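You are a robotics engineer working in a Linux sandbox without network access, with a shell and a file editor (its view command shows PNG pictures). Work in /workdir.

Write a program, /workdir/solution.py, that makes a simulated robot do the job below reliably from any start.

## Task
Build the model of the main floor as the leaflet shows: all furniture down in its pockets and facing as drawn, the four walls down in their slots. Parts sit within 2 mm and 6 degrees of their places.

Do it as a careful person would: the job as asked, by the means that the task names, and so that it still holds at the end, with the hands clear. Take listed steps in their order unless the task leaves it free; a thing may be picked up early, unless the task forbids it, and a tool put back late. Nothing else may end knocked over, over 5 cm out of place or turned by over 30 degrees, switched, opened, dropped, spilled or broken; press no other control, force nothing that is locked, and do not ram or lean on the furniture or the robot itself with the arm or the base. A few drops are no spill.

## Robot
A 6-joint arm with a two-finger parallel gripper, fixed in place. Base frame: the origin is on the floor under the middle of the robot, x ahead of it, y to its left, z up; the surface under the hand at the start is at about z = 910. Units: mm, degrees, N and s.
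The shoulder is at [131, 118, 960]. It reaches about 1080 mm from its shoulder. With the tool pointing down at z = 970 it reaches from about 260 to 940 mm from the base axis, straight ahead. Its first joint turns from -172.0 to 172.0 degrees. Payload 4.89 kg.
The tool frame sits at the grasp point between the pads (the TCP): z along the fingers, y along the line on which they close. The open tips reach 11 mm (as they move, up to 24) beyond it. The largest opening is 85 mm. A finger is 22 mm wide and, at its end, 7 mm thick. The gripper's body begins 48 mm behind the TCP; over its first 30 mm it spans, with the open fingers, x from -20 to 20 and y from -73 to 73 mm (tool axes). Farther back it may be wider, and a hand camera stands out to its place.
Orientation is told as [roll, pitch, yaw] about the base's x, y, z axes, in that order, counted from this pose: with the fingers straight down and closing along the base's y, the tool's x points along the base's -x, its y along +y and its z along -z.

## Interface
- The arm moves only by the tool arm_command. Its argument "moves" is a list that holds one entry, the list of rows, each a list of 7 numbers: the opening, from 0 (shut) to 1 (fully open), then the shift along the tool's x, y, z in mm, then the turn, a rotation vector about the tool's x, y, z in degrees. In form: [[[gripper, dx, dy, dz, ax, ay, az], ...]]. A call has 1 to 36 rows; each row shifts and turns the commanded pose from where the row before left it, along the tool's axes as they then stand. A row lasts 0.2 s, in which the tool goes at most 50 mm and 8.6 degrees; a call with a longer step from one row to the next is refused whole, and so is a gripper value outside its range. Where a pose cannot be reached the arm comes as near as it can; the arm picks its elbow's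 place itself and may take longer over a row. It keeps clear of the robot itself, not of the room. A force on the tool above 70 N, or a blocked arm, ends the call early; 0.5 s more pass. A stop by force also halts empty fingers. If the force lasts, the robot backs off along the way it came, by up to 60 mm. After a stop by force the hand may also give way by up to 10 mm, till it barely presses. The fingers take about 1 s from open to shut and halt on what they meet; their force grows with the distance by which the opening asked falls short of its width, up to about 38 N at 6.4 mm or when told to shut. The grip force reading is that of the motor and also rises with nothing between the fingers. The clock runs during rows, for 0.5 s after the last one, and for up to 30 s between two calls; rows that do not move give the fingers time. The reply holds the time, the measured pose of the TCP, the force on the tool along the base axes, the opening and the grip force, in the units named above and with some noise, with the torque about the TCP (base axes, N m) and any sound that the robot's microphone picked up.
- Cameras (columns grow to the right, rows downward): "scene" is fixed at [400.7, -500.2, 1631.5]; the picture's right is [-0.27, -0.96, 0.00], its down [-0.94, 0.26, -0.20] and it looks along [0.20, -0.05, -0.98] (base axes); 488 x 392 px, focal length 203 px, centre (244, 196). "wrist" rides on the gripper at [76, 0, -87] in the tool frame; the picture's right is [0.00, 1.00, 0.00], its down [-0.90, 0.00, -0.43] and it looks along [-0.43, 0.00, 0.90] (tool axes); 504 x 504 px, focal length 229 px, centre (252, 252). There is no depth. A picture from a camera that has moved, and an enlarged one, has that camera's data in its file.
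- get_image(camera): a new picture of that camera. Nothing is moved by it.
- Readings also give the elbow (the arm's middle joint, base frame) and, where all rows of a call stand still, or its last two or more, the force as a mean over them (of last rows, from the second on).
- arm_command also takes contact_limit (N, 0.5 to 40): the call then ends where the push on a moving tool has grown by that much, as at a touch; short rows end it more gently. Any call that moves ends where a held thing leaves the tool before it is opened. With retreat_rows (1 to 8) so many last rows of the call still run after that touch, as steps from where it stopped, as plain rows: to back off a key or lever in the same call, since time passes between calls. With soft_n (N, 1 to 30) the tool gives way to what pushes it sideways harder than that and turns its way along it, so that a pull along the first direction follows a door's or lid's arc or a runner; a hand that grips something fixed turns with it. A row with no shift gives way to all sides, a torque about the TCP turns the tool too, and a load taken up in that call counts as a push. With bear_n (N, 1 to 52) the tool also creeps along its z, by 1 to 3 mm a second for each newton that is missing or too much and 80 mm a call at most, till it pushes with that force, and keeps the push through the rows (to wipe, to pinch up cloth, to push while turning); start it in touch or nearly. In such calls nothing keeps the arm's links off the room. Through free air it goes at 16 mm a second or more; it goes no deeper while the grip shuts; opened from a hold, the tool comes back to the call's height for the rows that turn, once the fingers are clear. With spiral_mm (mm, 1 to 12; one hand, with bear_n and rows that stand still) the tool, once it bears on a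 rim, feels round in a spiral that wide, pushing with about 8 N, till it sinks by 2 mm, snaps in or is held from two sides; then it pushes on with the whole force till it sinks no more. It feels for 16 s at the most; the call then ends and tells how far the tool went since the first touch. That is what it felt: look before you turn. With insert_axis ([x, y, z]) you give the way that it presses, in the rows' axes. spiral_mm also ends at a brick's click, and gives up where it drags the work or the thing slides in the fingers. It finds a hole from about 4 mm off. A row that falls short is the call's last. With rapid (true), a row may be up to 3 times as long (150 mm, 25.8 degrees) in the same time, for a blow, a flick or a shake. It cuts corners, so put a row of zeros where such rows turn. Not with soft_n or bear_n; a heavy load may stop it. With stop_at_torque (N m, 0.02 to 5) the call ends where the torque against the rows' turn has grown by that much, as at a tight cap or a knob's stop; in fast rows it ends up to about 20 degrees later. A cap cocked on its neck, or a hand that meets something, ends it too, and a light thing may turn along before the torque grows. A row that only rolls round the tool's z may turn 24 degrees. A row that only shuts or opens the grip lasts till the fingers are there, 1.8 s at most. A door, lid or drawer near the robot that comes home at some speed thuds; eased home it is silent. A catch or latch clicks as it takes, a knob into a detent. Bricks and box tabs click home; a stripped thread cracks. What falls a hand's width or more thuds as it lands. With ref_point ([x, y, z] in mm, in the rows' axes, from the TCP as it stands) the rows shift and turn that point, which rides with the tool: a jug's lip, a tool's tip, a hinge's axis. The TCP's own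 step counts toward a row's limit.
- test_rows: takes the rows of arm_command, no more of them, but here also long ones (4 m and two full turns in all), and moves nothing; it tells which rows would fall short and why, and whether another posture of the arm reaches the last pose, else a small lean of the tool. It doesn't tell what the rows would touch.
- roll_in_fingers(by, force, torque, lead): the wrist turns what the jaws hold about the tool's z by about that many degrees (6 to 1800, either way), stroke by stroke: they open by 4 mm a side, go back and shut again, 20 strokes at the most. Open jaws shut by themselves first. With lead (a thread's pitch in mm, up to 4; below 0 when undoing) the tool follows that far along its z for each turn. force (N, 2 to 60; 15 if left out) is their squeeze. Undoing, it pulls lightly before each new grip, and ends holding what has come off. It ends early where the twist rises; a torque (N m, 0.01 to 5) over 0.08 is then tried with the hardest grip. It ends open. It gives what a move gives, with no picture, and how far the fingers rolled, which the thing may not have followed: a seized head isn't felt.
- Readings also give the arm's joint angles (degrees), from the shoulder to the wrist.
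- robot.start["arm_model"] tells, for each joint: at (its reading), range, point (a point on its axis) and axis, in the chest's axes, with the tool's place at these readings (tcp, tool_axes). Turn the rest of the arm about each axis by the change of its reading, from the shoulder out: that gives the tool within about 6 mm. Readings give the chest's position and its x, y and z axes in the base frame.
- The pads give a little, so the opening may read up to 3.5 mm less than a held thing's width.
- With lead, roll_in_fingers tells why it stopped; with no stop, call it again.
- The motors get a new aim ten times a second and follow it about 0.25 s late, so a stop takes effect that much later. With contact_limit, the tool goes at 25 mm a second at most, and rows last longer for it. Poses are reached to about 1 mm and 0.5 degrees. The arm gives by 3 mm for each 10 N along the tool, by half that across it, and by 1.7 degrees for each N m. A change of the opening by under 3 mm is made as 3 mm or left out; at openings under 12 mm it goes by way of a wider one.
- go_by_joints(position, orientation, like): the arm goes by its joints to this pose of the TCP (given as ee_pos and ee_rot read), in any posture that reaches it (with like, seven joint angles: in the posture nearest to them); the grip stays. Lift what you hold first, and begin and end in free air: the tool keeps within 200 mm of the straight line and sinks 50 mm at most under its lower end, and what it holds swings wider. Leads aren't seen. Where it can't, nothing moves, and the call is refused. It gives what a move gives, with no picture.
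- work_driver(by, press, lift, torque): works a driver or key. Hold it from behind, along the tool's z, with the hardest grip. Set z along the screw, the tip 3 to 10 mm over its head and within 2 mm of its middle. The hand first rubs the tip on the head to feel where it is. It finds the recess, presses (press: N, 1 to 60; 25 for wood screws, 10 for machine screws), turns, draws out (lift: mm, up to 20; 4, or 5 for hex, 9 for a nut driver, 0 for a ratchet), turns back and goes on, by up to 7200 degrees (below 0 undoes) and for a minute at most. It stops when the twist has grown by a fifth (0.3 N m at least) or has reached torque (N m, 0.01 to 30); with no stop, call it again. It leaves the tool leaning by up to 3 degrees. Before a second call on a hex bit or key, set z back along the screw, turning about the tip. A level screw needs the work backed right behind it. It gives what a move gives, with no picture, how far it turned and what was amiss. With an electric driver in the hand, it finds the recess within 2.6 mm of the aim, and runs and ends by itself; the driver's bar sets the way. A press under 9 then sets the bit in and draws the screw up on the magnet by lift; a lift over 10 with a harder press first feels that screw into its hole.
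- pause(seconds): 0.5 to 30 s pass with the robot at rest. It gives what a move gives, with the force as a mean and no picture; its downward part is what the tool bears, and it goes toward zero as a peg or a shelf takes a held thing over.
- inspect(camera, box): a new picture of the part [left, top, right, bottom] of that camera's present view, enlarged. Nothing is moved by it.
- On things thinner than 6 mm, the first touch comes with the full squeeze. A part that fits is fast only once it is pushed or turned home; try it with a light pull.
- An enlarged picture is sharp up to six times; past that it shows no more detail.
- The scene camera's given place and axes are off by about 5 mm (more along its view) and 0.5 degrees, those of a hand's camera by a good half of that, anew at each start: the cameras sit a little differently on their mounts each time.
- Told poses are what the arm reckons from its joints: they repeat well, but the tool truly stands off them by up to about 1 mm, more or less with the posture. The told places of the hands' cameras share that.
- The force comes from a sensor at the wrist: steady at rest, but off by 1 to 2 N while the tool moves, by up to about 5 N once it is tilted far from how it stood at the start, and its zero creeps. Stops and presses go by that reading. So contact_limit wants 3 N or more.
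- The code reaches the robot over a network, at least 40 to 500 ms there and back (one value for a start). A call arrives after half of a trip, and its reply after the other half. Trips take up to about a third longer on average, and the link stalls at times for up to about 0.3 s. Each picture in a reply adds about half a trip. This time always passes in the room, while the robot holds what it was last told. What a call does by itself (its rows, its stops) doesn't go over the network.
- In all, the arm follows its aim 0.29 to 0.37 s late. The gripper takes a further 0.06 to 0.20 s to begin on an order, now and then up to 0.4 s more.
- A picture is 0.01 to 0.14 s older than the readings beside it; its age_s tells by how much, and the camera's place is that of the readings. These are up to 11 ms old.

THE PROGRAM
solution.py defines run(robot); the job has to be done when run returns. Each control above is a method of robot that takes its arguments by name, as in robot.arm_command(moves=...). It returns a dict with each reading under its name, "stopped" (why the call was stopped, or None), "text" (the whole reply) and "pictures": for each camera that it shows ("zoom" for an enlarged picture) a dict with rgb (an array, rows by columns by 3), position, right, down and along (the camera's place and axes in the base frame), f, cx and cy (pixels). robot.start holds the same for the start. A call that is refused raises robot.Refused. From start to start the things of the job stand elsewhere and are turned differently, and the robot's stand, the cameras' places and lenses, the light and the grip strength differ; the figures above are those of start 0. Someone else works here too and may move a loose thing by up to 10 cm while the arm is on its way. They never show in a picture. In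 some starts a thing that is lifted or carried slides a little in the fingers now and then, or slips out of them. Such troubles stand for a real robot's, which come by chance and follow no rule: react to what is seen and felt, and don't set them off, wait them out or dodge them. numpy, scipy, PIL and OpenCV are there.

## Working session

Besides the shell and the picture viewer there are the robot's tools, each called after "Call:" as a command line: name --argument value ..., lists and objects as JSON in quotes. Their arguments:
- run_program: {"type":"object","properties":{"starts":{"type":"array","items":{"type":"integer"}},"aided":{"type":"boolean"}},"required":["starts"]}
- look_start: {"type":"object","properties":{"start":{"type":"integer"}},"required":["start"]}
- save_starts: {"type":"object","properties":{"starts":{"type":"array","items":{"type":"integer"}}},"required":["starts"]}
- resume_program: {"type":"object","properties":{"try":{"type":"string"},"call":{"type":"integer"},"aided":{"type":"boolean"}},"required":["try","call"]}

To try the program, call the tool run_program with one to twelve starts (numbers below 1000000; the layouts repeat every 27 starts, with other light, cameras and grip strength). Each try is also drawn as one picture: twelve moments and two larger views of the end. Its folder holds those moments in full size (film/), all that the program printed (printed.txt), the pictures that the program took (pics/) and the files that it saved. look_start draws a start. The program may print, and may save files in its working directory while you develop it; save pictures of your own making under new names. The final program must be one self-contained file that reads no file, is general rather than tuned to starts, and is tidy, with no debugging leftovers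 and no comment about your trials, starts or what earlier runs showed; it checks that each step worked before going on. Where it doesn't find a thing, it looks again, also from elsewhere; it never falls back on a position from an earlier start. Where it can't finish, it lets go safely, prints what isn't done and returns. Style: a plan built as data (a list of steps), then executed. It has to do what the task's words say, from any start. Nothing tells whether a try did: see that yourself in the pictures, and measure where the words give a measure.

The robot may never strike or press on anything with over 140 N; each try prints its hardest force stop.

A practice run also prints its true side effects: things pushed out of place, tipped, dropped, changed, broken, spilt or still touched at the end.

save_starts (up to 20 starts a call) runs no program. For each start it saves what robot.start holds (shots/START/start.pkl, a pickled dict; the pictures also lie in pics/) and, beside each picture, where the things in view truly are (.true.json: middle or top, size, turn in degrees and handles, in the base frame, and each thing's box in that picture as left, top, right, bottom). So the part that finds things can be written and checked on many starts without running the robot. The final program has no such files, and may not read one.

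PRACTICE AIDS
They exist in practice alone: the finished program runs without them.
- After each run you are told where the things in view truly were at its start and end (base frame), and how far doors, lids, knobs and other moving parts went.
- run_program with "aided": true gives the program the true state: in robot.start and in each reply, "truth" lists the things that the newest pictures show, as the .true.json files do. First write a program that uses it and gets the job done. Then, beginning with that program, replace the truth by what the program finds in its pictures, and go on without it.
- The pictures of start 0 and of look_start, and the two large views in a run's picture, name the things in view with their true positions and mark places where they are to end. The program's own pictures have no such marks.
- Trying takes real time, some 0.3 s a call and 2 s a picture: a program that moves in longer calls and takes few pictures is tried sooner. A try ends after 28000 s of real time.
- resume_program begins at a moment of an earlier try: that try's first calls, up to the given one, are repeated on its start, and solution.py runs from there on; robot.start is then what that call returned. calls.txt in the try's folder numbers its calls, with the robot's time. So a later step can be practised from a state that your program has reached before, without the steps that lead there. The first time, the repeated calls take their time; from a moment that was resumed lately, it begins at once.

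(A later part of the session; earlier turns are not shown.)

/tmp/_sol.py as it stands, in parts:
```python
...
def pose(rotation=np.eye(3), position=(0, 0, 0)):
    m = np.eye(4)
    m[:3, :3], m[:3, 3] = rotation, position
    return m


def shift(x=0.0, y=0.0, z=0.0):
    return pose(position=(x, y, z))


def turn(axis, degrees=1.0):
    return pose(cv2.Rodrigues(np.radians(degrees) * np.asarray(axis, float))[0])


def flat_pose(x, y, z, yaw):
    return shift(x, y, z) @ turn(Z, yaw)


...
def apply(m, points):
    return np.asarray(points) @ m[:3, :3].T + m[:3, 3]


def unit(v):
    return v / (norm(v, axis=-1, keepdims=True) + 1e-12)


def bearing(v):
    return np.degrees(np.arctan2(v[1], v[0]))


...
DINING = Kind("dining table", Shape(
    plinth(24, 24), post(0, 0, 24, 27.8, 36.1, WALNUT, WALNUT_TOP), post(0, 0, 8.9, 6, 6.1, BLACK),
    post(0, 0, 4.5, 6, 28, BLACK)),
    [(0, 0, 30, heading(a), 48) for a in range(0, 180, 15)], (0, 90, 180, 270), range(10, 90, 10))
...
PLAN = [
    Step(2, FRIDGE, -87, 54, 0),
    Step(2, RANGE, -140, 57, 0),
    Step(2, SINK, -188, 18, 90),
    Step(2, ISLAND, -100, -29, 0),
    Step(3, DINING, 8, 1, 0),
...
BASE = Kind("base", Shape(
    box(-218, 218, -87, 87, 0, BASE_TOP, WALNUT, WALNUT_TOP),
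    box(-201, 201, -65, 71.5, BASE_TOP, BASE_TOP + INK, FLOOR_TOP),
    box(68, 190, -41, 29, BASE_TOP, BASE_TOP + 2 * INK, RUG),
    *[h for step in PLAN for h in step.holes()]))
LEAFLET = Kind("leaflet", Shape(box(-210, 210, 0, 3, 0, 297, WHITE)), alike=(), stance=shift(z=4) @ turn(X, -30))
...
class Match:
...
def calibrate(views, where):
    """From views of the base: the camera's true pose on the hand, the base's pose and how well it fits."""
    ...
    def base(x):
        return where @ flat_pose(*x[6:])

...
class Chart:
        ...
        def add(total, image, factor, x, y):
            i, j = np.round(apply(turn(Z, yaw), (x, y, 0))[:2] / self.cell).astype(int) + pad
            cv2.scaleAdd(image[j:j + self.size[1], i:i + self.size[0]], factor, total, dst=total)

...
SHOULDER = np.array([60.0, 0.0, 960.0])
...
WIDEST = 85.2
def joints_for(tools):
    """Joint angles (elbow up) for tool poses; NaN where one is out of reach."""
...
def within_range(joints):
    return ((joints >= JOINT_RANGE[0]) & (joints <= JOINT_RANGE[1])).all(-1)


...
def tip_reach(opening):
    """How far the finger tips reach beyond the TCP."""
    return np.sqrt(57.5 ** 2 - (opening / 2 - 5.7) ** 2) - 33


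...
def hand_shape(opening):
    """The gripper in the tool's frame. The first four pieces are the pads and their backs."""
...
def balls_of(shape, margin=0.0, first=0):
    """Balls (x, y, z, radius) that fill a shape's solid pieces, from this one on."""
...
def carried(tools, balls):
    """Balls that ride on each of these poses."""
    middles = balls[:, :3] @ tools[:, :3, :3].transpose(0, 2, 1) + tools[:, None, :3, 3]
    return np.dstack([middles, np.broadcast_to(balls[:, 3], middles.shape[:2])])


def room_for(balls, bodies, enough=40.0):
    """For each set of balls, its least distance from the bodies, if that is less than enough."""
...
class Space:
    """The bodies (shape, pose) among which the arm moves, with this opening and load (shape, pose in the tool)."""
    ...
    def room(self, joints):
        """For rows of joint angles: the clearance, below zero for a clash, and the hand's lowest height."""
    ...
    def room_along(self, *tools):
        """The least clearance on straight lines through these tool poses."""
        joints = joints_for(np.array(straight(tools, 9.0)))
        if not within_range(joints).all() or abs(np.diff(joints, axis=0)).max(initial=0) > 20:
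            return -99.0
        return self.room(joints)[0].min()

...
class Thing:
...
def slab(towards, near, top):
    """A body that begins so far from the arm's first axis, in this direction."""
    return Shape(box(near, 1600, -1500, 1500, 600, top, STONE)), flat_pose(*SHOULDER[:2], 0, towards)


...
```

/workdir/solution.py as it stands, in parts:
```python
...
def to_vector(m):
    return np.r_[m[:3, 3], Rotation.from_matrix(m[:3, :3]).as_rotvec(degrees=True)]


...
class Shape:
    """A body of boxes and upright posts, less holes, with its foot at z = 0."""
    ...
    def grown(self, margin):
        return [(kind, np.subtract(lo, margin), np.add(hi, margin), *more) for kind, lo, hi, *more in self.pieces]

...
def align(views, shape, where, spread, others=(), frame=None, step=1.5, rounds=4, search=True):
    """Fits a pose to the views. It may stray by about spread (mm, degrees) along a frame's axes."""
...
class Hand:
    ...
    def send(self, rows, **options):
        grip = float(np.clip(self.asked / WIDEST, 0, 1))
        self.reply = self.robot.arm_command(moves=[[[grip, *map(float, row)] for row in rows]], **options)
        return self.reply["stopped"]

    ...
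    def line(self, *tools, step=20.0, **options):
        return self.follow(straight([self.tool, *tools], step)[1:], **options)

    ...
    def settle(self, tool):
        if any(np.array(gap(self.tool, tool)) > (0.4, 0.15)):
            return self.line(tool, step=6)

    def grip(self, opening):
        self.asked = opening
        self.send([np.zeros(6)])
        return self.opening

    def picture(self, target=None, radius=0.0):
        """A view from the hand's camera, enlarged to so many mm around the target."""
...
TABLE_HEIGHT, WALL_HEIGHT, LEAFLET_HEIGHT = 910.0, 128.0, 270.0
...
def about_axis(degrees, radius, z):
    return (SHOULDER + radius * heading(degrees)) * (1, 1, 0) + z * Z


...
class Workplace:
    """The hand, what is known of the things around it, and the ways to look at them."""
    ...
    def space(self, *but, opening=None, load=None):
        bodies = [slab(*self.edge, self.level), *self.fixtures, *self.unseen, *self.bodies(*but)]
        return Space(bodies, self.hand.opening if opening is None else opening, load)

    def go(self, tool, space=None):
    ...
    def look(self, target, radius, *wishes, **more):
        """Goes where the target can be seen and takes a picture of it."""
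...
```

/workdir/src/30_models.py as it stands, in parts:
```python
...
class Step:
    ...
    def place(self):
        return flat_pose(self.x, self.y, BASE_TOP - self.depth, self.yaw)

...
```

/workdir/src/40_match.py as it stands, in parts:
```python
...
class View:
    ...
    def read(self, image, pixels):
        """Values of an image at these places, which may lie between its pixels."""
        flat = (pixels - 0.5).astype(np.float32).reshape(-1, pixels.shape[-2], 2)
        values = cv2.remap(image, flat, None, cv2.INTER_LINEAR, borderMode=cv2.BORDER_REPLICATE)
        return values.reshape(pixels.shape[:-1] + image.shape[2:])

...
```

```bash
cd /workdir; cat src/60_arm.py src/70_hand.py src/80_room.py
```

```text
# ------------------------------------------------- the arm and what it may hit

SHOULDER = np.array([60.0, 0.0, 960.0])
UPPER_ARM, FOREARM, SIDE, WRIST, HAND = 425.0, 392.2, 134.0, 100.0, 242.0
JOINT_RANGE = np.array([(-165, -90, 9, -55, 22, -172), (165, 108, 155, 215, 158, 172)])
JOINT_SWEEP = np.array([11.0, 11.0, 7.0, 4.5, 4.0, 1.6])    # mm that a degree sweeps, roughly
DOWN = pose(np.diag([-1.0, 1.0, -1.0]))
LENS = shift(76, 0, -87.5)
WIDEST = 85.2


def joints_for(tools):
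    """Joint angles (elbow up) for tool poses; NaN where one is out of reach."""
    x, z = tools[..., :3, 0], tools[..., :3, 2]
    wrist = tools[..., :3, 3] - HAND * z - SHOULDER
    with np.errstate(invalid="ignore"):
        q1 = np.arctan2(wrist[..., 1], wrist[..., 0]) - np.arcsin(SIDE / norm(wrist[..., :2], axis=-1))
        out = np.stack([np.cos(q1), np.sin(q1), 0 * q1], -1)
        pitch = np.arctan2(-(z * out).sum(-1), -z[..., 2])
        link = np.cos(pitch)[..., None] * out - np.sin(pitch)[..., None] * Z
        r, h = ((wrist - WRIST * link) * out).sum(-1), (wrist - WRIST * link)[..., 2]
        q3 = np.arccos((r * r + h * h - UPPER_ARM ** 2 - FOREARM ** 2) / (2 * UPPER_ARM * FOREARM))
        q2 = np.arctan2(r, h) - np.arctan2(FOREARM * np.sin(q3), UPPER_ARM + FOREARM * np.cos(q3))
        q5 = np.arccos((z * np.cross(Z, out)).sum(-1))
        q6 = np.arctan2((np.cross(x, link) * z).sum(-1), -(link * x).sum(-1))
    return np.degrees(np.stack([q1, q2, q3, q2 + q3 - pitch, q5, q6], -1))


def within_range(joints):
    return ((joints >= JOINT_RANGE[0]) & (joints <= JOINT_RANGE[1])).all(-1)


def arm_at(joints):
    """For rows of joint angles: the tool's poses, and balls (x, y, z, radius) that cover the links."""
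    q1, q2, q3, q4, q5, q6 = np.radians(np.atleast_2d(joints)).T[..., None]
    out, side, pitch = np.cos(q1) * X + np.sin(q1) * Y, np.cos(q1) * Y - np.sin(q1) * X, q2 + q3 - q4
    elbow = SHOULDER + UPPER_ARM * (np.sin(q2) * out + np.cos(q2) * Z)
    cuff = elbow + FOREARM * (np.sin(q2 + q3) * out + np.cos(q2 + q3) * Z)
    link = np.cos(pitch) * out - np.sin(pitch) * Z
    wrist = cuff + SIDE * side + WRIST * link
    z = np.cos(q5) * side - np.sin(q5) * (np.sin(pitch) * out + np.cos(pitch) * Z)
    x = -np.cos(q6) * link - np.sin(q6) * np.cross(z, link)
    tools = np.tile(np.eye(4), (len(z), 1, 1))
    tools[:, :3] = np.stack([x, np.cross(z, x), z, wrist + HAND * z], -1)
    links = [(SHOULDER + 110 * side, SHOULDER + 162 * side, 60, 2),
             (SHOULDER + 138 * side, elbow + 138 * side, 52, 11), (elbow + 27 * side, elbow + 147 * side, 59, 4),
             (elbow + 7 * side, cuff + 7 * side, 43, 16), (cuff - 13 * side, cuff + SIDE * side, 45, 6),
             (cuff + SIDE * side, wrist + 10 * link, 45, 5), (wrist - 20 * z, wrist + 110 * z, 44, 6)]
    balls = [np.c_[a + t * (b - a), np.full(len(z), radius)]
             for a, b, radius, count in links for t in np.linspace(0, 1, count)]
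    return tools, np.stack(balls, 1)


def tip_reach(opening):
    """How far the finger tips reach beyond the TCP."""
    return np.sqrt(57.5 ** 2 - (opening / 2 - 5.7) ** 2) - 33


@functools.cache
def hand_shape(opening):
    """The gripper in the tool's frame. The first four pieces are the pads and their backs."""
    y, tip = opening / 2, tip_reach(opening)
    knuckle, low = 55 + 7 * opening / WIDEST, -63 - 24 * (opening / WIDEST) ** 2
    finger = [(11, y, y + 7, tip - 37.5, tip), (8, y + 7, y + 13.5, tip - 37.5, tip - 7),
              (14, y + 1, y + 31, tip - 56, tip - 37.5), (19.5, y + 1.5, y + 14, tip - 56, tip - 39),
              (14, y + 20, (y + 25 + knuckle) / 2 + 7, min(low, tip - 66), tip - 47),
              (14, 30, knuckle + 7, -92, min(low + 8, tip - 66)), (19.5, 0, y + 8, -80, min(tip - 56, -46))]
    pieces = [box(-half, half, *sorted((s * y0, s * y1)), z0, z1, BLACK)
              for half, y0, y1, z0, z1 in finger for s in (-1, 1)]
    return Shape(*pieces, box(-30, 30, -44, 44, -100, -68, BLACK), post(0, 0, 39, -145, -78, BLACK),
                 box(-54, -30, -20, 20, -126, -80, BLACK), box(30, 70, -12, 12, -132, -104, BLACK),
                 box(64, 100, -18, 18, -120, -86, BLACK))


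@functools.cache
def balls_of(shape, margin=0.0, first=0):
    """Balls (x, y, z, radius) that fill a shape's solid pieces, from this one on."""
    balls = []
    for kind, lo, hi in list(zip(shape.kind, shape.lo, shape.hi))[first:]:
        radius = min((hi - lo).min() / 2, 12.0)
        if kind == HOLE or radius < 0.8:
            continue
        step = max(1.7 * radius, 6.0)
        middles = lattice(*[np.linspace(a + radius, b - radius, int(np.ceil((b - a - 2 * radius) / step)) + 1)
                            for a, b in zip(lo, hi)])
        if kind == POST:
            axis, room = (lo + hi)[:2] / 2, (hi[0] - lo[0]) / 2 - radius
            away = middles[:, :2] - axis
            middles[:, :2] = axis + unit(away) * np.minimum(norm(away, axis=1), room)[:, None]
        else:
            balls += [[*corner, margin] for corner in lattice(*zip(lo, hi))]
        balls += [[*middle, radius + margin] for middle in middles]
    return np.array(balls)


def carried(tools, balls):
    """Balls that ride on each of these poses."""
    middles = balls[:, :3] @ tools[:, :3, :3].transpose(0, 2, 1) + tools[:, None, :3, 3]
    return np.dstack([middles, np.broadcast_to(balls[:, 3], middles.shape[:2])])


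def room_for(balls, bodies, enough=40.0):
    """For each set of balls, its least distance from the bodies, if that is less than enough."""
    least = np.full(len(balls), enough)
    owner, flat = np.repeat(np.arange(len(balls)), balls.shape[1]), balls.reshape(-1, 4)
    lowest, highest = flat[:, :3] - flat[:, 3:] - enough, flat[:, :3] + flat[:, 3:] + enough
    for shape, where in bodies:
        corners = apply(where, shape.corners)
        near = np.flatnonzero(lowest[:, 2] < corners[:, 2].max())
        near = near[((lowest[near] < corners.max(0)) & (highest[near] > corners.min(0))).all(1)]
        if len(near):
            distance = shape.distance(apply(inv(where), flat[near, :3])) - flat[near, 3]
            np.minimum.at(least, owner[near], distance)
    return least


@dataclass
class Space:
    """The bodies (shape, pose) among which the arm moves, with this opening and load (shape, pose in the tool)."""
    bodies: list
    opening: float
    load: tuple = None

    def room(self, joints):
        """For rows of joint angles: the clearance, below zero for a clash, and the hand's lowest height."""
        joints = np.atleast_2d(joints)
        allowed = within_range(joints)
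        tools, links = arm_at(np.nan_to_num(joints))
        hand = carried(tools, balls_of(hand_shape(round(self.opening)), 1.0))
        if self.load:
            hand = np.hstack([hand, carried(tools @ self.load[1], balls_of(self.load[0]))])
        room = np.minimum(room_for(np.hstack([links[:, 2:], hand]), self.bodies),
                          4 * room_for(links[:, :2], self.bodies))
        own = norm(hand[:, ::5, None, :3] - links[:, None, 4:31:2, :3], axis=3) - links[:, None, 4:31:2, 3]
        allowed &= own.min((1, 2)) > 35
        return np.where(allowed, room, -99.0), (hand[..., 2] - hand[..., 3]).min(1)

    def room_along(self, *tools):
        """The least clearance on straight lines through these tool poses."""
        joints = joints_for(np.array(straight(tools, 9.0)))
        if not within_range(joints).all() or abs(np.diff(joints, axis=0)).max(initial=0) > 20:
            return -99.0
        return self.room(joints)[0].min()

    def route(self, start, goal, cruise):
        """Joint angles along a free way, above the cruise height where it can be; None if there is none."""
        ends = np.array([start, goal])
        tools = arm_at(ends)[0]
        inward = unit((SHOULDER - tools[:, :3, 3]) * (1, 1, 0))
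        nodes = [start, goal]
        for tool, way in zip(tools, inward):
            for rise in (40, 90, 160, 260):
                lifted = joints_for(np.array([shift(*(rise * Z + back * way)) @ tool for back in range(0, 300, 20)]))
                nodes += list(lifted[within_range(lifted)][:1])
        nodes += [(q1, q2, 80, 80 + q2, 90, q6) for q1, *_, q6 in (*ends, ends.mean(0)) for q2 in (0, 18)]
        nodes += list((ends[np.arange(40) % 2] + HALTON[:40] * (8, 9, 16, 20, 16, 25) - (0, 7, 0, 0, 0, 0)))
        nodes = np.array(nodes)
        room = self.room(nodes)[0]
        keep = (room > 4) | (np.arange(len(nodes)) < 2)
        nodes, room = nodes[keep], room[keep]
        cost = norm((nodes[:, None] - nodes) * JOINT_SWEEP, axis=2) + 30
        legs = {}
        for _ in range(150):
            total, before = csgraph.dijkstra(cost, indices=1, return_predecessors=True)
            if total[0] > 1e6:
                return None
            way = [0]
            while way[-1] != 1:
                way.append(before[way[-1]])
            unchecked = [leg for leg in zip(way, way[1:]) if leg not in legs]
            if not unchecked:
                return np.vstack([legs[leg] for leg in zip(way, way[1:])])
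            for a, b in unchecked:
                joints = np.linspace(nodes[a], nodes[b], int(cost[a, b] / 10))
                clear, lowest = self.room(joints)
                run = norm(np.diff(arm_at(joints)[0][:, :2, 3], axis=0), axis=1)
                cost[a, b] += 3 * run @ (lowest[1:] < cruise) + 2 * np.maximum(20 - clear, 0).sum()
                cost[a, b] = cost[b, a] = 1e7 if clear.min() < min(4, room[a], room[b]) - 0.5 else cost[a, b]
                legs[a, b], legs[b, a] = joints, joints[::-1]
        return None


def straight(tools, step):
    """Poses on straight lines through these, at most step mm and 0.17 step degrees apart."""
    poses = [tools[0]]
    for a, b in zip(tools, tools[1:]):
        distance, angle = gap(a, b)
        count = max(int(np.ceil(max(distance, angle / 0.17) / step)), 1)
        poses += [blend(a, b, (i + 1) / count) for i in range(count)]
    return poses


# ------------------------------------------------------ driving the robot

class Trouble(Exception):
    """A step did not go as it should."""


def camera_of(picture):
    u, _, v = np.linalg.svd(np.c_[picture["right"], picture["down"], picture["along"]])
    return pose(u @ v, picture["position"])


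class Hand:
    """The robot, moved by poses in the base frame."""

    def __init__(self, robot):
        self.robot, self.reply = robot, robot.start
        self.aim, self.asked = self.tool, WIDEST
        self.lens = inv(self.tool) @ camera_of(robot.start["pictures"]["wrist"])
        self.focal = robot.start["pictures"]["wrist"]["f"]
        self.mount = np.eye(4)      # the camera's true pose, seen from its told pose

    @property
    def tool(self):
        rotation = Rotation.from_euler("xyz", self.reply["ee_rot"], degrees=True).as_matrix()
        return pose(rotation, self.reply["ee_pos"]) @ DOWN

    @property
    def joints(self):
        return joints_for(self.tool)

    @property
    def opening(self):
        return float(np.clip(self.reply["opening"], 0, WIDEST))

    def send(self, rows, **options):
        grip = float(np.clip(self.asked / WIDEST, 0, 1))
        self.reply = self.robot.arm_command(moves=[[[grip, *map(float, row)] for row in rows]], **options)
        return self.reply["stopped"]

    def follow(self, tools, **options):
        """Goes through these poses, a row for each, and comes to rest. Returns why it stopped, if it did."""
        sag = inv(self.tool) @ self.aim
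        aims = [self.aim] + [tool @ sag for tool in (*tools, tools[-1], tools[-1])]
        rows = [to_vector(inv(a) @ b) for a, b in zip(aims, aims[1:])]
        self.aim = aims[-1]
        for first in range(0, len(rows), 36):
            stopped = self.send(rows[first:first + 36], **options)
            if stopped or gap(self.tool, aims[min(first + 36, len(rows))])[0] > 12:
                self.aim = self.tool
                return stopped or "the arm fell short"
        return None

    def line(self, *tools, step=20.0, **options):
        return self.follow(straight([self.tool, *tools], step)[1:], **options)

    def travel(self, joints, space):
        """Follows a route, the more slowly the less room it has."""
        tools, pace = arm_at(joints)[0], np.clip(1.2 * space.room(joints)[0], 14, 46)
        rows = [self.tool]
        for tool, following, step in zip(tools, tools[1:], ndimage.minimum_filter1d(pace, 7)):
            distance, angle = gap(rows[-1], following)
            if max(distance, angle / 0.17) > step:
                rows.append(tool)
        return self.follow(straight([*rows, tools[-1]], 47)[1:])

    def settle(self, tool):
        if any(np.array(gap(self.tool, tool)) > (0.4, 0.15)):
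            return self.line(tool, step=6)

    def grip(self, opening):
        self.asked = opening
        self.send([np.zeros(6)])
        return self.opening

    def picture(self, target=None, radius=0.0):
        """A view from the hand's camera, enlarged to so many mm around the target."""
        if target is None:
            picture = self.robot.get_image(camera="wrist")["pictures"]["wrist"]
        else:
            x, y, depth = apply(inv(self.tool @ self.lens @ self.mount), target)
            half = float(np.clip(self.focal * radius * norm((x, y, depth)) / depth ** 2, 42, 251))
            u, v = np.clip(252 + self.focal * np.array([x, y]) / depth, half, 504 - half).tolist()
            reply = self.robot.inspect(camera="wrist", box=[u - half, v - half, u + half, v + half])
            picture = reply["pictures"]["zoom"]
        fingers = Shape(*hand_shape(round(self.opening)).grown(1.2)[:14])
        return View(picture, camera_of(picture) @ self.mount, [(fingers, self.tool)])


# ------------------------------------------------ what stands on the table

@dataclass(eq=False)
class Thing:
    kind: Kind
    pose: np.ndarray
    step: Step = None       # the step that it has been built in by

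    @property
    def body(self):
        return self.kind.shape, self.pose

    @property
    def centre(self):
        return apply(self.pose, self.kind.shape.centre)


def about_axis(degrees, radius, z):
    return (SHOULDER + radius * heading(degrees)) * (1, 1, 0) + z * Z


def slab(towards, near, top):
    """A body that begins so far from the arm's first axis, in this direction."""
    return Shape(box(near, 1600, -1500, 1500, 600, top, STONE)), flat_pose(*SHOULDER[:2], 0, towards)


class Workplace:
    """The hand, what is known of the things around it, and the ways to look at them."""

    def __init__(self, robot):
        self.hand, self.things, self.level = Hand(robot), [], TABLE_HEIGHT
        self.edge = 0.0, 400.0      # direction and distance of the table's near edge
        self.unseen = []            # space that may hold things not yet found
        eye = robot.start["pictures"]["scene"]["position"]
        self.fixtures = [(Shape(box(-40, 40, -40, 40, -30, 60, BLACK)), shift(*eye))]

    def bodies(self, *but):
        return [thing.body for thing in self.things if thing not in but]

    def space(self, *but, opening=None, load=None):
        bodies = [slab(*self.edge, self.level), *self.fixtures, *self.unseen, *self.bodies(*but)]
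        return Space(bodies, self.hand.opening if opening is None else opening, load)

    def go(self, tool, space=None):
        space = space or self.space()
        joints = space.route(self.hand.joints, joints_for(tool), self.level + WALL_HEIGHT + 12)
        if joints is None:
            raise Trouble("no free way for the arm")
        stopped = self.hand.travel(joints, space)
        if stopped:
            raise Trouble(f"the arm was stopped: {stopped}")

    def viewpoints(self, target, distance, slant, azimuth=None, roll=180, points=None, blockers=()):
        """Tool poses, best first, from which the camera sees a target about as wished."""
        a, b, c, d, e, f = HALTON.T
        slants = np.clip(slant + 55 * b ** 3, 0, 62)
        azimuths = (azimuth or 0) + (180 * a if azimuth is None else 180 * a ** 3)
        distances = distance * 1.7 ** (0.6 * c ** 3 + 0.4 * c ** 4)
        sight = Rotation.from_euler("ZYZ", np.c_[azimuths, 180 - slants, roll * d], degrees=True)
        tools = np.tile(np.eye(4), (len(a), 1, 1))
        tools[:, :3, :3] = (sight * Rotation.from_euler("YX", np.c_[8 + 8 * e, 12 * f], degrees=True)).as_matrix()
        eyes = target - distances[:, None] * sight.apply(Z)
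        tools[:, :3, 3] = eyes - tools[:, :3, :3] @ self.hand.lens[:3, 3]
        joints = joints_for(tools)
        cost = (((slants - slant) / 12) ** 2 + (np.log(distances / distance) / 0.25) ** 2
                + (0 if azimuth is None else (180 * a ** 3 / 25) ** 2)
                + norm((joints - self.hand.joints) * JOINT_SWEEP, axis=1) / 400 + 3 * (1 + tools[:, 2, 2]))
        reachable = np.flatnonzero(within_range(joints))
        order, space, chosen = reachable[np.argsort(cost[reachable])], self.space(), []
        for first in range(0, len(order), 40):
            batch = order[first:first + 40]
            for i in batch[space.room(joints[batch])[0] > 12]:
                chosen.append((cost[i] + (0 if points is None else 25 * hidden(points, eyes[i], blockers)), i))
            if chosen and min(chosen)[0] < cost[batch[-1]]:
                break
        return [tools[i] for _, i in sorted(chosen)]

    def look(self, target, radius, *wishes, **more):
        """Goes where the target can be seen and takes a picture of it."""
        for tool in self.viewpoints(target, *wishes, **more)[:4]:
            space = self.space()
            joints = space.route(self.hand.joints, joints_for(tool), self.level + WALL_HEIGHT + 12)
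            if joints is not None and not self.hand.travel(joints, space):
                return self.hand.picture(target, radius)
        raise Trouble("no place to look from")
```

```bash
cd /workdir; for f in dev/e4.py dev/fake.py dev/data.py dev/t4.py dev/lib.py dev/mont.py dev/show.py; do echo "#### $f"; cat $f; done
```

```text
#### dev/e4.py
import pickle
class Spy:
    def __init__(s,r): s.r=r;s.start=r.start;s.log=[];s.last=r.start;s.truth={};s.note(r.start)
    def note(s,rep):
        for t in rep.get('truth') or []: s.truth[(t['name'],tuple(t['centre']))]={k:v for k,v in t.items() if k!='box'}
    def __getattr__(s,n):
        def call(**kw):
            rep=getattr(s.r,n)(**kw);s.note(rep)
            if 'ee_pos' in rep: s.last=rep
            for p in rep.get('pictures',{}).values():
                s.log.append(dict(p,ee_pos=s.last['ee_pos'],ee_rot=s.last['ee_rot'],opening=s.last['opening']))
            return rep
        return call
def run(robot):
    robot=Spy(robot);w=Workplace(robot)
    b=[t for t in robot.start['truth'] if t['name']=='model base'][0]
    c=np.array(b['centre'])+10*Z;ahead=bearing(c-SHOULDER)
    w.edge=ahead+8,190
    w.unseen=[slab(ahead,560,w.level+LEAFLET_HEIGHT),slab(ahead,330,w.level+WALL_HEIGHT)]
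    try:
        w.look(about_axis(ahead,360,w.level),900,400,0,ahead,10)
        for az,sl in ((0,8),(90,8),(-90,8),(160,10),(20,45),(-80,45)):
            w.look(c,190,370,sl,ahead+az,10)
        for r,bs in ((470,(-36,0,36)),(700,(42,21,0,-21,-42)),(930,(-36,-18,0,18,36))):
            for d in bs:
                w.look(about_axis(ahead+d,r,w.level),230,410,0)
    except Trouble as e: print(e)
    pickle.dump((robot.log,list(robot.truth.values()),robot.start['pictures']),open('log.pkl','wb'))
#### dev/fake.py
exec(open('/workdir/dev/lib.py').read())
class Fake:
    """kinematics only, blank pictures"""
    class Refused(Exception): pass
    def __init__(s,k):
        s.start=pickle.load(open(f'/workdir/shots/{k}/start.pkl','rb'));s.start['truth']=json.load(open(f'/workdir/shots/{k}/pics/000_scene.true.json'))['things']
        s.T=pose(Rotation.from_euler('xyz',s.start['ee_rot'],degrees=True).as_matrix(),s.start['ee_pos'])@DOWN;s.rows=0;s.calls=0;s.g=1
        s.lens=inv(s.T)@told(s.start['pictures']['wrist'])
    def arm_command(s,moves,**kw):
        s.calls+=1;assert len(moves[0])<=36
        for r in moves[0]:
            assert norm(r[1:4])<=50 and norm(r[4:])<=8.6,r
            s.T=s.T@to_pose(np.array(r[1:]));s.rows+=1;s.g=r[0]
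        return dict(stopped=None,ee_pos=s.T[:3,3].copy(),ee_rot=Rotation.from_matrix((s.T@DOWN)[:3,:3]).as_euler('xyz',degrees=True),opening=s.g*85.2,text='')
    def inspect(s,camera,box):
        C=s.T@s.lens;k=504/(box[2]-box[0])
        print(' pic',C[:3,3].round(),joints_for(s.T).round(),np.round(box),s.rows,round(time.time()-t0,1))
        return dict(pictures=dict(zoom=dict(rgb=np.zeros((504,504,3),np.uint8),position=C[:3,3],right=C[:3,0],down=C[:3,1],along=C[:3,2],f=229.4*k,cx=(252-box[0])*k,cy=(252-box[1])*k)))
t0=time.time()
if __name__=='__main__':
    import os;os.chdir('/tmp');exec(open('/workdir/dev/e4.py').read());run(Fake(int(sys.argv[1])))
#### dev/data.py
exec(open('/workdir/dev/lib.py').read())
import os
STARTS=[0,1,10,11,13,14,15,19,21,25]
KINDS={s.kind.name:s.kind for s in PLAN}
def tool_of(p): return pose(Rotation.from_euler('xyz',p['ee_rot'],degrees=True).as_matrix(),p['ee_pos'])@DOWN
def mkview(p,mount=np.eye(4)): return View(p,told(p)@mount,[(Shape(*hand_shape(round(min(p['opening'],85))).grown(1.2)[:14]),tool_of(p))])
def load(s):
    log,truth,start=pickle.load(open(f'/workdir/runs/008_start{s}/log.pkl','rb'))
    b=[t for t in truth if t['name']=='model base'][0];f=f'/tmp/cal{s}.pkl'
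    if not os.path.exists(f):
        t=time.time();c=calibrate([mkview(p) for p in log[1:7]],flat_pose(*b['centre'][:2],910,b['yaw']));pickle.dump(c,open(f,'wb'))
        print(s,to_vector(c[0]),to_vector(inv(flat_pose(*b['centre'][:2],910,b['yaw']))@c[1]),round(c[2],2),round(time.time()-t,1))
    mount,base,_=pickle.load(open(f,'rb'));lv=base[2,3]
    T=[Thing(BASE,base)]
    for t in truth:
        k=KINDS.get(t['name'][6:])
        if k:
            W=flat_pose(*t['centre'][:2],lv,t['yaw'])
            if k.rest: T+=[Thing(k.rest,W),Thing(k,W@k.stance)]
            else: T.append(Thing(k,W))
        if 'leaf' in t['name']: T.append(Thing(LEAFLET,flat_pose(*t['centre'][:2],lv,t['yaw'])@shift(y=-97)@LEAFLET.stance))
    return [mkview(p,mount) for p in log],T,start
#### dev/t4.py
exec(open('/workdir/dev/data.py').read())
for s in map(int,sys.argv[1:]):
    vs,T,start=load(s);base=T[0];ahead=bearing(base.pose[:3,3]-SHOULDER);lv=base.pose[2,3]
    t=time.time()
    fr=shift(*about_axis(ahead,700,lv))@turn(Z,ahead)
    c0=Chart([View(p,told(p),[]) for p in start.values()],flat_pose(400,0,910,0),(550,900),7)
    print(s,'base',[np.round(gap(p,base.pose)) for p in c0.proposals(BASE,3)],round(time.time()-t,1))
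    c0=Chart(vs[7:]+[View(start['scene'],told(start['scene']))],fr@shift(200),(450,900),8)
    ps=c0.proposals(LEAFLET,3);print(' leaf',[to_vector(p@inv(LEAFLET.stance)@shift(y=97))[[0,1,5]].round() for p in ps],round(time.time()-t,1))
    taken=[base.body,(LEAFLET.shape,ps[0])]
    c=Chart(vs[7:],fr,(450,900),2.5)
    for k in KINDS.values():
        n=sum(x.kind is k for x in PLAN);out=[]
        for p in c.proposals(k,n+2,taken):
            oth=[x.body for x in T if norm(x.pose[:2,3]-p[:2,3])>25 and norm(x.pose[:2,3]-p[:2,3])<350]
            bv=best_views(vs,k.shape,p,oth,3)
            m=align(bv,k.shape,p,(2,2,.3,0,0,4),oth,step=k.shape.radius/15)
            x=min(T[1:],key=lambda x:norm(x.centre-apply(m.pose,k.shape.centre)));d=gap(x.pose,m.pose)
            out.append('%s(%.2f %.2f)'%('*%.0f/%.0f'%d if x.kind is k and d[0]<10 else x.kind.name[:5] if d[0]<25 else '-',m.support,colour_fit(bv,k.shape,m.pose,oth)))
        print('  ',k.name,*out,round(time.time()-t,1))
#### dev/lib.py
import glob,pickle,sys,time,json
from PIL import Image
sys.path.insert(0,'/workdir/dev')
from mont import mont
import numpy as np
np.set_printoptions(suppress=True,linewidth=170,precision=2)
_src=''.join(open(f).read() for f in sorted(glob.glob('/workdir/src/*.py')))
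open('/tmp/_sol.py','w').write(_src)
exec(compile(_src,'/tmp/_sol.py','exec'))
def told(p):
    R=np.c_[p['right'],p['down'],p['along']];u,_,vt=np.linalg.svd(R);return pose(u@vt,p['position'])
def save(ims,n=4,name='m'): Image.fromarray(mont(ims,n)).save(f'/workdir/view/{name}.png')
def overlay(view,shape,where,others=(),k=1,step=1.,im=None,gain=1.):
    if im is None: im=cv2.resize((view.rgb*gain).clip(0,255).astype(np.uint8),None,fx=k,fy=k,interpolation=cv2.INTER_CUBIC)
    o=Outline(view,shape,where,others,step)
    if not len(o.points): return im
    off,cl=o.peaks(2.)
    for p,d,c in zip(o.pixels,off,cl):
        cv2.circle(im,tuple(((p*k-.5)*16).astype(int)),12,(0,255,0) if c>.4 and abs(d)<1 else (255,0,0),-1,cv2.LINE_AA,4)
    return im
#### dev/mont.py
import sys,pickle,numpy as np,cv2
from PIL import Image
def load(s): return pickle.load(open(f'/workdir/shots/{s}/start.pkl','rb'))
def mont(ims,n):
    h=max(i.shape[0] for i in ims);w=max(i.shape[1] for i in ims)
    r=(len(ims)+n-1)//n
    o=np.zeros((r*h,n*w,3),np.uint8)
    for k,i in enumerate(ims): o[k//n*h:k//n*h+i.shape[0],k%n*w:k%n*w+i.shape[1]]=i
    return o
if __name__=='__main__':
    Image.fromarray(mont([load(s)['pictures']['scene']['rgb'] for s in range(12)],4)).save('/workdir/view/m.png')
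#### dev/show.py
import pickle,sys,numpy as np,cv2
from PIL import Image
sys.path.insert(0,'/workdir/dev')
from mont import mont
L=pickle.load(open(sys.argv[1],'rb'))
n=int(sys.argv[2]);sz=int(sys.argv[3])
idx=eval('np.r_['+sys.argv[4]+']')
ims=[]
for i in idx:
    r=L[i]['rgb'];im=cv2.resize(r,(sz,sz*r.shape[0]//r.shape[1]),interpolation=cv2.INTER_AREA if sz<504 else cv2.INTER_CUBIC)
    cv2.putText(im,str(i),(3,14),0,.5,(255,255,0));ims.append(im)
Image.fromarray(mont(ims,n)).save('/workdir/view/m.png')
```

View /workdir/start0/pics/000_scene.png

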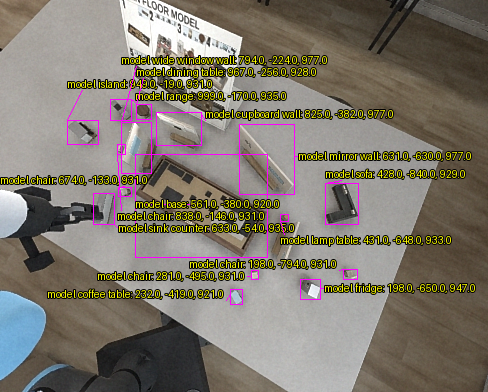

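```bash
cd /workdir; cat > src/82_transfer.py <<'EOF'


# ------------------------------------------- how to take a part and set it down

PAD = 10.0      # from a grip's point to the finger tips


@dataclass(eq=False)
class Grasp:
    tool: np.ndarray    # in the part's frame
    width: float
    cost: float


@functools.cache
def grasps_of(kind):
    """Each grip of a kind from either side and at any lean, the plainest first."""
    grasps = []
    for (rank, (*point, axis, width)), side, lean in itertools.product(
            enumerate(kind.grips), (-1, 1), range(-180, 180, 10)):
        along = apply(turn(axis, lean), -Z)
        tool = pose(np.c_[np.cross(side * axis, along), side * axis, along], point) @ shift(z=PAD - tip_reach(width))
        if room_for(carried(tool[None], balls_of(hand_shape(width + 6))), [(kind.shape, pose())])[0] > 1.5:
            grasps.append(Grasp(tool, width, (lean / 30) ** 2 + 0.3 * min(rank, 4) * (kind is not DINING)))
    return sorted(grasps, key=lambda grasp: grasp.cost)


@dataclass(eq=False)
class Berth:
    """The hand's ways to and from a part that stands somewhere: open from clear, and loaded through lift."""
    where: np.ndarray
    grasp: Grasp
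    opening: float
    clear: np.ndarray
    lift: list
    cost: float

    @property
    def tool(self):
        return self.where @ self.grasp.tool


def find_berth(shape, where, grasp, bodies, supports, depth=0.0):
    """Free ways for this grasp among the bodies; the part stands so deep in its supports. None if there are none."""
    tool, around = where @ grasp.tool, [*bodies, *supports]
    joints = joints_for(tool)
    if not within_range(joints) or tool[2, 2] > -0.3:
        return None
    openings = np.minimum(grasp.width + np.array([18, 12, 7]), WIDEST)
    rooms = [Space(around, opening).room(joints)[0][0] for opening in openings]
    opening = openings[np.argmax(np.minimum(rooms, 3.5))]
    if min(max(rooms), Space(around, grasp.width).room(joints)[0][0]) < 0.8:
        return None

    empty, least = Space([*around, (shape, where)], opening), min(max(rooms) - 0.3, 1.5)
    top, inward = apply(where, shape.corners)[:, 2].max(), unit((SHOULDER - tool[:3, 3]) * (1, 1, 0))
    inward -= tool[:3, 1] * (tool[:3, 1] @ inward)
    rise = max(top + 14 - apply(tool, tip_reach(opening) * Z)[2], 25)
    backs = (shift(*(way * min(rise / way[2], 90))) @ tool
             for way in (unit(Z - tool[:3, 2]), -tool[:3, 2], Z, unit(Z + 2 * inward)))
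    clear = next((back for back in backs if empty.room_along(tool, back) > least and empty.room_along(back) > 4), None)
    if clear is None:
        return None

    load, out = (shape, inv(grasp.tool)), shift(z=depth + 4) @ tool
    loaded, inward = Space(bodies, grasp.width, load), unit((SHOULDER - tool[:3, 3]) * (1, 1, 0))
    lifts = ([out, shift(*(rise * Z + back * inward)) @ out]
             for back in (0, 20, 50) for rise in (14, 30, 50, 75, 100, 130))
    lift = next((way for way in lifts if Space(around, grasp.width, load).room_along(way[-1]) > 7
                 and loaded.room_along(tool, *way) > least), None)
    if lift is None:
        return None
    stretched = max(30 - joints[2], 0) / 10
    return Berth(where, grasp, opening, clear, lift, 3 / (max(rooms) + 0.5) + 8 / (opening - grasp.width) + stretched)


def best_transfer(kind, source, targets, limit=np.inf):
    """The cheapest pair of berths; source and targets give the berth for a grasp."""
    best = None
    for grasp in grasps_of(kind):
        if grasp.cost + 1.2 > limit:
            break
        ends = [end for end in (target(grasp) for target in targets) if end]
        start = source(grasp) if ends else None
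        for end in ends if start else ():
            cost = grasp.cost + start.cost + end.cost + abs(joints_for(end.tool)[5]) / 400
            if cost < limit:
                best, limit = (start, end), cost
    return best, limit
EOF
cat > dev/layouts.py <<'EOF'
exec(open('/workdir/dev/lib.py').read())
KINDS={s.kind.name:s.kind for s in PLAN}
def truth_things(truth,lv=910):
    T=[];seen=set()
    for t in truth:
        key=(t['name'],tuple(t['centre']))
        if key in seen: continue
        seen.add(key)
        if 'yaw' not in t: continue
        k=KINDS.get(t['name'][6:]);W=flat_pose(*t['centre'][:2],lv,t['yaw'])
        if t['name']=='model base': T.insert(0,Thing(BASE,W))
        if k:
            if k.rest: T+=[Thing(k.rest,W),Thing(k,W@k.stance)]
            else: T.append(Thing(k,W))
        if 'leaf' in t['name']: T.append(Thing(LEAFLET,W@shift(y=-97)@LEAFLET.stance))
    return T
def layout(s):
    tr=[]
    for c in ('scene','wrist'): tr+=json.load(open(f'/workdir/shots/{s}/pics/000_{c}.true.json'))['things']
    return truth_things(tr)
EOF
cat > dev/t5.py <<'EOF'
exec(open('/workdir/dev/layouts.py').read())
print({k.name:len(grasps_of(k)) for k in KINDS.values()})
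for s in map(int,sys.argv[1:]):
    T=layout(s);base=T[0];ahead=bearing(base.pose[:3,3]-SHOULDER);table=slab(ahead,260,910);t0=time.time();out=[]
    for st in PLAN:
        c=[t for t in T if t.kind is st.kind and not t.step]
        if not c: out.append(st.kind.name[:5]+' ?');continue
        th=c[0]
        sup=[t for t in T if t.kind is th.kind.rest];rest=[t for t in T if t is not th and t not in sup and t is not base]
        src=lambda g: find_berth(th.kind.shape,th.pose,g,[t.body for t in rest]+[base.body],[table]+[t.body for t in sup],14 if sup else 0)
        tg=[functools.partial(lambda a,g: find_berth(th.kind.shape,base.pose@st.place@turn(Z,a),g,[t.body for t in rest+sup],[table,base.body],st.depth),a) for a in st.kind.same]
        b,c=best_transfer(th.kind,src,tg)
        r=norm((th.pose[:3,3]-SHOULDER)[:2])
        if b is None or c>5:
            out.append('%s r%d %s pick:%s'%(st.kind.name[:5],r,'NONE' if b is None else '%.1f'%c,any(src(g) for g in grasps_of(th.kind))))
        th.pose=base.pose@st.place;th.step=st
    print(s,len(T),out,round(time.time()-t0),flush=True)
EOF
timeout 560 python3 dev/t5.py 0 1 2 3
```

```text
{'fridge': 184, 'range': 288, 'sink counter': 296, 'island': 74, 'dining table': 864, 'chair': 144, 'lamp table': 144, 'sofa': 303, 'coffee table': 144, 'mirror wall': 100, 'cupboard wall': 166, 'wide window wall': 166, 'three window wall': 166}
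0 19 ['three ?'] 20
1 19 ['chair r924 NONE pick:True', 'chair r855 NONE pick:True', 'chair r914 NONE pick:True', 'chair ?', 'coffe ?'] 10
2 19 ['three ?'] 12
3 20 ['chair ?'] 7
```

```bash
cd /workdir; export OMP_NUM_THREADS=1; (timeout 560 python3 dev/t5.py $(seq 4 15) > /tmp/a.txt &  timeout 560 python3 dev/t5.py $(seq 16 26) > /tmp/b.txt; wait); cat /tmp/a.txt /tmp/b.txt | grep -v fridge\':
```

```text
4 19 ['islan r903 NONE pick:False', 'three ?'] 12
5 19 ['three ?'] 11
6 19 ['three ?'] 9
7 19 ['chair r938 NONE pick:True', 'sofa r993 NONE pick:True', 'three ?'] 11
8 20 ['range r634 NONE pick:True', 'chair r915 NONE pick:False', 'lamp  ?'] 12
9 19 ['three ?'] 8
10 19 ['sofa r1018 NONE pick:True', 'three ?'] 14
11 19 ['chair r857 NONE pick:True', 'sofa r1008 NONE pick:True', 'three ?'] 12
12 19 ['three ?'] 11
13 19 ['three ?'] 10
14 19 ['coffe r1006 NONE pick:True', 'three ?'] 11
15 19 ['sofa r1044 NONE pick:False', 'three ?'] 9
16 20 ['chair ?'] 12
17 19 ['three ?'] 8
18 19 ['three ?'] 9
19 18 ['chair r811 NONE pick:True', 'chair ?', 'lamp  ?', 'coffe ?'] 13
20 19 ['three ?'] 9
21 19 ['sofa r1027 NONE pick:True', 'three ?'] 14
22 20 ['chair r870 NONE pick:False', 'lamp  ?'] 8
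23 19 ['three ?'] 7
24 19 ['sink  r545 NONE pick:True', 'chair r917 NONE pick:False', 'chair r609 NONE pick:True', 'three ?'] 13
25 20 ['chair ?', 'sofa r1029 NONE pick:False'] 14
26 19 ['three ?'] 15
```

```bash
cd /workdir; cat > dev/spy.py <<'EOF'
import pickle
class Spy:
    def __init__(s,r): s.r=r;s.start=r.start;s.Refused=r.Refused;s.log=[];s.last=r.start;s.truth={};s.n=0;s.note(r.start)
    def note(s,rep):
        for t in rep.get('truth') or []: s.truth[(t['name'],tuple(t['centre']))]={k:v for k,v in t.items() if k!='box'}
    def __getattr__(s,n):
        def call(**kw):
            rep=getattr(s.r,n)(**kw);s.note(rep);s.n+=1
            if 'ee_pos' in rep: s.last=rep
            for p in rep.get('pictures',{}).values():
                s.log.append(dict(p,ee_pos=s.last['ee_pos'],ee_rot=s.last['ee_rot'],opening=s.last['opening'],call=s.n))
            return rep
        return call
np.set_printoptions(suppress=True,linewidth=170,precision=2)
KINDS={s.kind.name:s.kind for s in PLAN}
def truth_things(truth,lv=910):
    T=[]
    for t in truth:
        if 'yaw' not in t: continue
        k=KINDS.get(t['name'][6:]);W=flat_pose(*t['centre'][:2],lv,t['yaw'])
        if t['name']=='model base': T.insert(0,Thing(BASE,W))
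        if k:
            if k.rest: T+=[Thing(k.rest,W),Thing(k,W@k.stance)]
            else: T.append(Thing(k,W))
        if 'leaf' in t['name']: T.append(Thing(LEAFLET,W@shift(y=-97)@LEAFLET.stance))
    return T
EOF
cat > dev/e5.py <<'EOF'
def run(robot):
    robot=Spy(robot);w=Workplace(robot);hand=w.hand
    b=[t for t in robot.start['truth'] if t['name']=='model base'][0]
    c=np.array(b['centre'])+10*Z;ahead=bearing(c-SHOULDER)
    w.edge=ahead,250
    w.unseen=[slab(ahead,560,w.level+LEAFLET_HEIGHT),slab(ahead,330,w.level+WALL_HEIGHT)]
    try:
        views=[w.look(c,190,370,sl,ahead+az,10) for az,sl in ((0,8),(90,8),(-90,8),(160,10),(20,45),(-80,45))]
        hand.mount,bp,sup=calibrate(views,flat_pose(*b['centre'][:2],910,b['yaw']));w.level=bp[2,3]
        for d in (-30,0,30): w.look(about_axis(ahead+d,800,w.level),500,410,0)
        w.things=truth_things(robot.truth.values(),w.level);base=w.things[0];base.pose=bp;w.unseen=[]
        print(len(w.things),'things',to_vector(hand.mount),sup)
        for st in PLAN:
            cs=[t for t in w.things if t.kind is st.kind and not t.step]
            if not cs: continue
            th=cs[0];shape=th.kind.shape;table=slab(*w.edge,w.level)
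            sup=[t for t in w.things if t.kind is th.kind.rest];rest=[t for t in w.things if t is not th and t not in sup and t is not base]
            near=lambda p:[t.body for t in w.things if t is not th and norm((t.centre-p)[:2])<t.kind.shape.radius+200]
            v0=w.look(th.centre,shape.radius*1.3+10,200+shape.radius*.5,10 if not sup else 35,None,180,points=apply(th.pose,shape.corners),blockers=near(th.centre))
            m=align([v0],shape,th.pose,(2,2,.5,0,0,3),near(th.centre),step=shape.radius/25);th.pose=m.pose
            src=lambda g: find_berth(shape,th.pose,g,[t.body for t in rest]+[base.body],[table]+[t.body for t in sup],14 if sup else 0)
            tg=[functools.partial(lambda a,g: find_berth(shape,base.pose@st.place@turn(Z,a),g,[t.body for t in rest+sup],[table,base.body],st.depth),a) for a in st.kind.same]
            best,cost=best_transfer(th.kind,src,tg)
            if not best: print('no way',th.kind.name);continue
            a,z=best;sym=inv(base.pose)@z.where
            print('==',th.kind.name,'call',robot.n,'pic',len(robot.log),'cost %.1f'%cost,'lean %.0f'%np.degrees(np.arccos(-a.tool[2,2])),'w',a.grasp.width,a.opening,z.opening)
            hand.asked=a.opening
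            w.go(a.clear,w.space(opening=max(a.opening,hand.opening)))
            v1=hand.picture(th.centre,shape.radius*1.2+6)
            m=align([v0,v1],shape,th.pose,(1,1,.7,0,0,1),near(th.centre),step=shape.radius/25)
            print(' pre',to_vector(inv(th.pose)@m.pose),'%.2f'%m.support);th.pose=m.pose
            tool=th.pose@a.grasp.tool
            s=hand.line(tool,step=5,contact_limit=8);hand.settle(tool)
            before=hand.tool;o=hand.grip(0)
            print(' grip',s,o,hand.reply['grip_force'],to_vector(inv(tool)@before),to_vector(inv(tool)@hand.tool),np.array(hand.reply['contact_force']))
            held=inv(a.grasp.tool)
            s=hand.line(*[tool@inv(a.tool)@p for p in a.lift],step=10)
            print(' lifted',s,hand.opening,np.array(hand.reply['contact_force']),np.array(hand.reply['wrist_torque']))
            w.go(z.lift[-1],w.space(th,load=(shape,held)))
            bviews=[]
            for k in range(3):
                goal=base.pose@sym
                if k: hand.line(shift(z=st.depth+2.5)@goal@inv(held),step=8,contact_limit=8);hand.settle(shift(z=st.depth+2.5)@goal@inv(held))
                if k==2: break
                oth=[t.body for t in w.things if t.step]
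                vb=hand.picture(goal[:3,3],90+shape.radius*.4);vb.hand.append((Shape(*shape.grown(1)),hand.tool@held));bviews.append(vb)
                mb=align(bviews,BASE.shape,base.pose,(1,1,1,.1,.1,.3),oth,frame=goal,step=2)
                vp=hand.picture(apply(hand.tool@held,shape.centre) if not sup else hand.tool[:3,3],shape.radius*1.1 if not sup else 90)
                mp=align([vp],shape,hand.tool@held,(.7,.2,.4,.2,1,.2),[(BASE.shape,mb.pose)]+oth,frame=hand.tool@shift(z=tip_reach(a.grasp.width)-PAD),step=shape.radius/40)
                print('  look',to_vector(inv(goal)@mb.pose@sym),'%.2f'%mb.support,to_vector(inv(hand.tool@held)@mp.pose),'%.2f'%mp.support)
                base.pose=mb.pose;held=inv(hand.tool)@mp.pose
            print('  at',to_vector(inv(goal)@hand.tool@held),'call',robot.n)
            s=hand.line(shift(z=-2)@goal@inv(held),step=1.2,contact_limit=5)
            e=to_vector(inv(goal)@hand.tool@held);print('  down',s,e,np.array(hand.reply['contact_force']),np.array(hand.reply['wrist_torque']))
            if e[2]>1.5:
                hand.send([np.zeros(6)]*3,bear_n=10,spiral_mm=3,insert_axis=(-hand.tool[2,:3]).tolist());hand.aim=hand.tool
                print('  spiral',hand.reply['text'][:330].replace('\n',' | '),to_vector(inv(goal)@hand.tool@held),np.array(hand.reply['contact_force']))
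            hand.grip(z.opening)
            hand.line(hand.tool@inv(z.tool)@z.clear,step=10)
            th.pose=goal;th.step=st
            v=hand.picture(th.centre,shape.radius*1.2+6)
            m=align([v],shape,th.pose,(1,1,2,1,1,1),near(th.centre),step=shape.radius/25)
            print('  after',to_vector(inv(goal)@m.pose),'%.2f'%m.support,flush=True)
        w.look(c,260,400,5,ahead,10)
    except Trouble as e: print('TROUBLE',e)
    pickle.dump((robot.log,list(robot.truth.values()),robot.start['pictures']),open('log.pkl','wb'))
EOF
cat src/*.py dev/spy.py dev/e5.py > solution.py; python3 -c "import ast;ast.parse(open('solution.py').read())"
```

```text
(no output)
```

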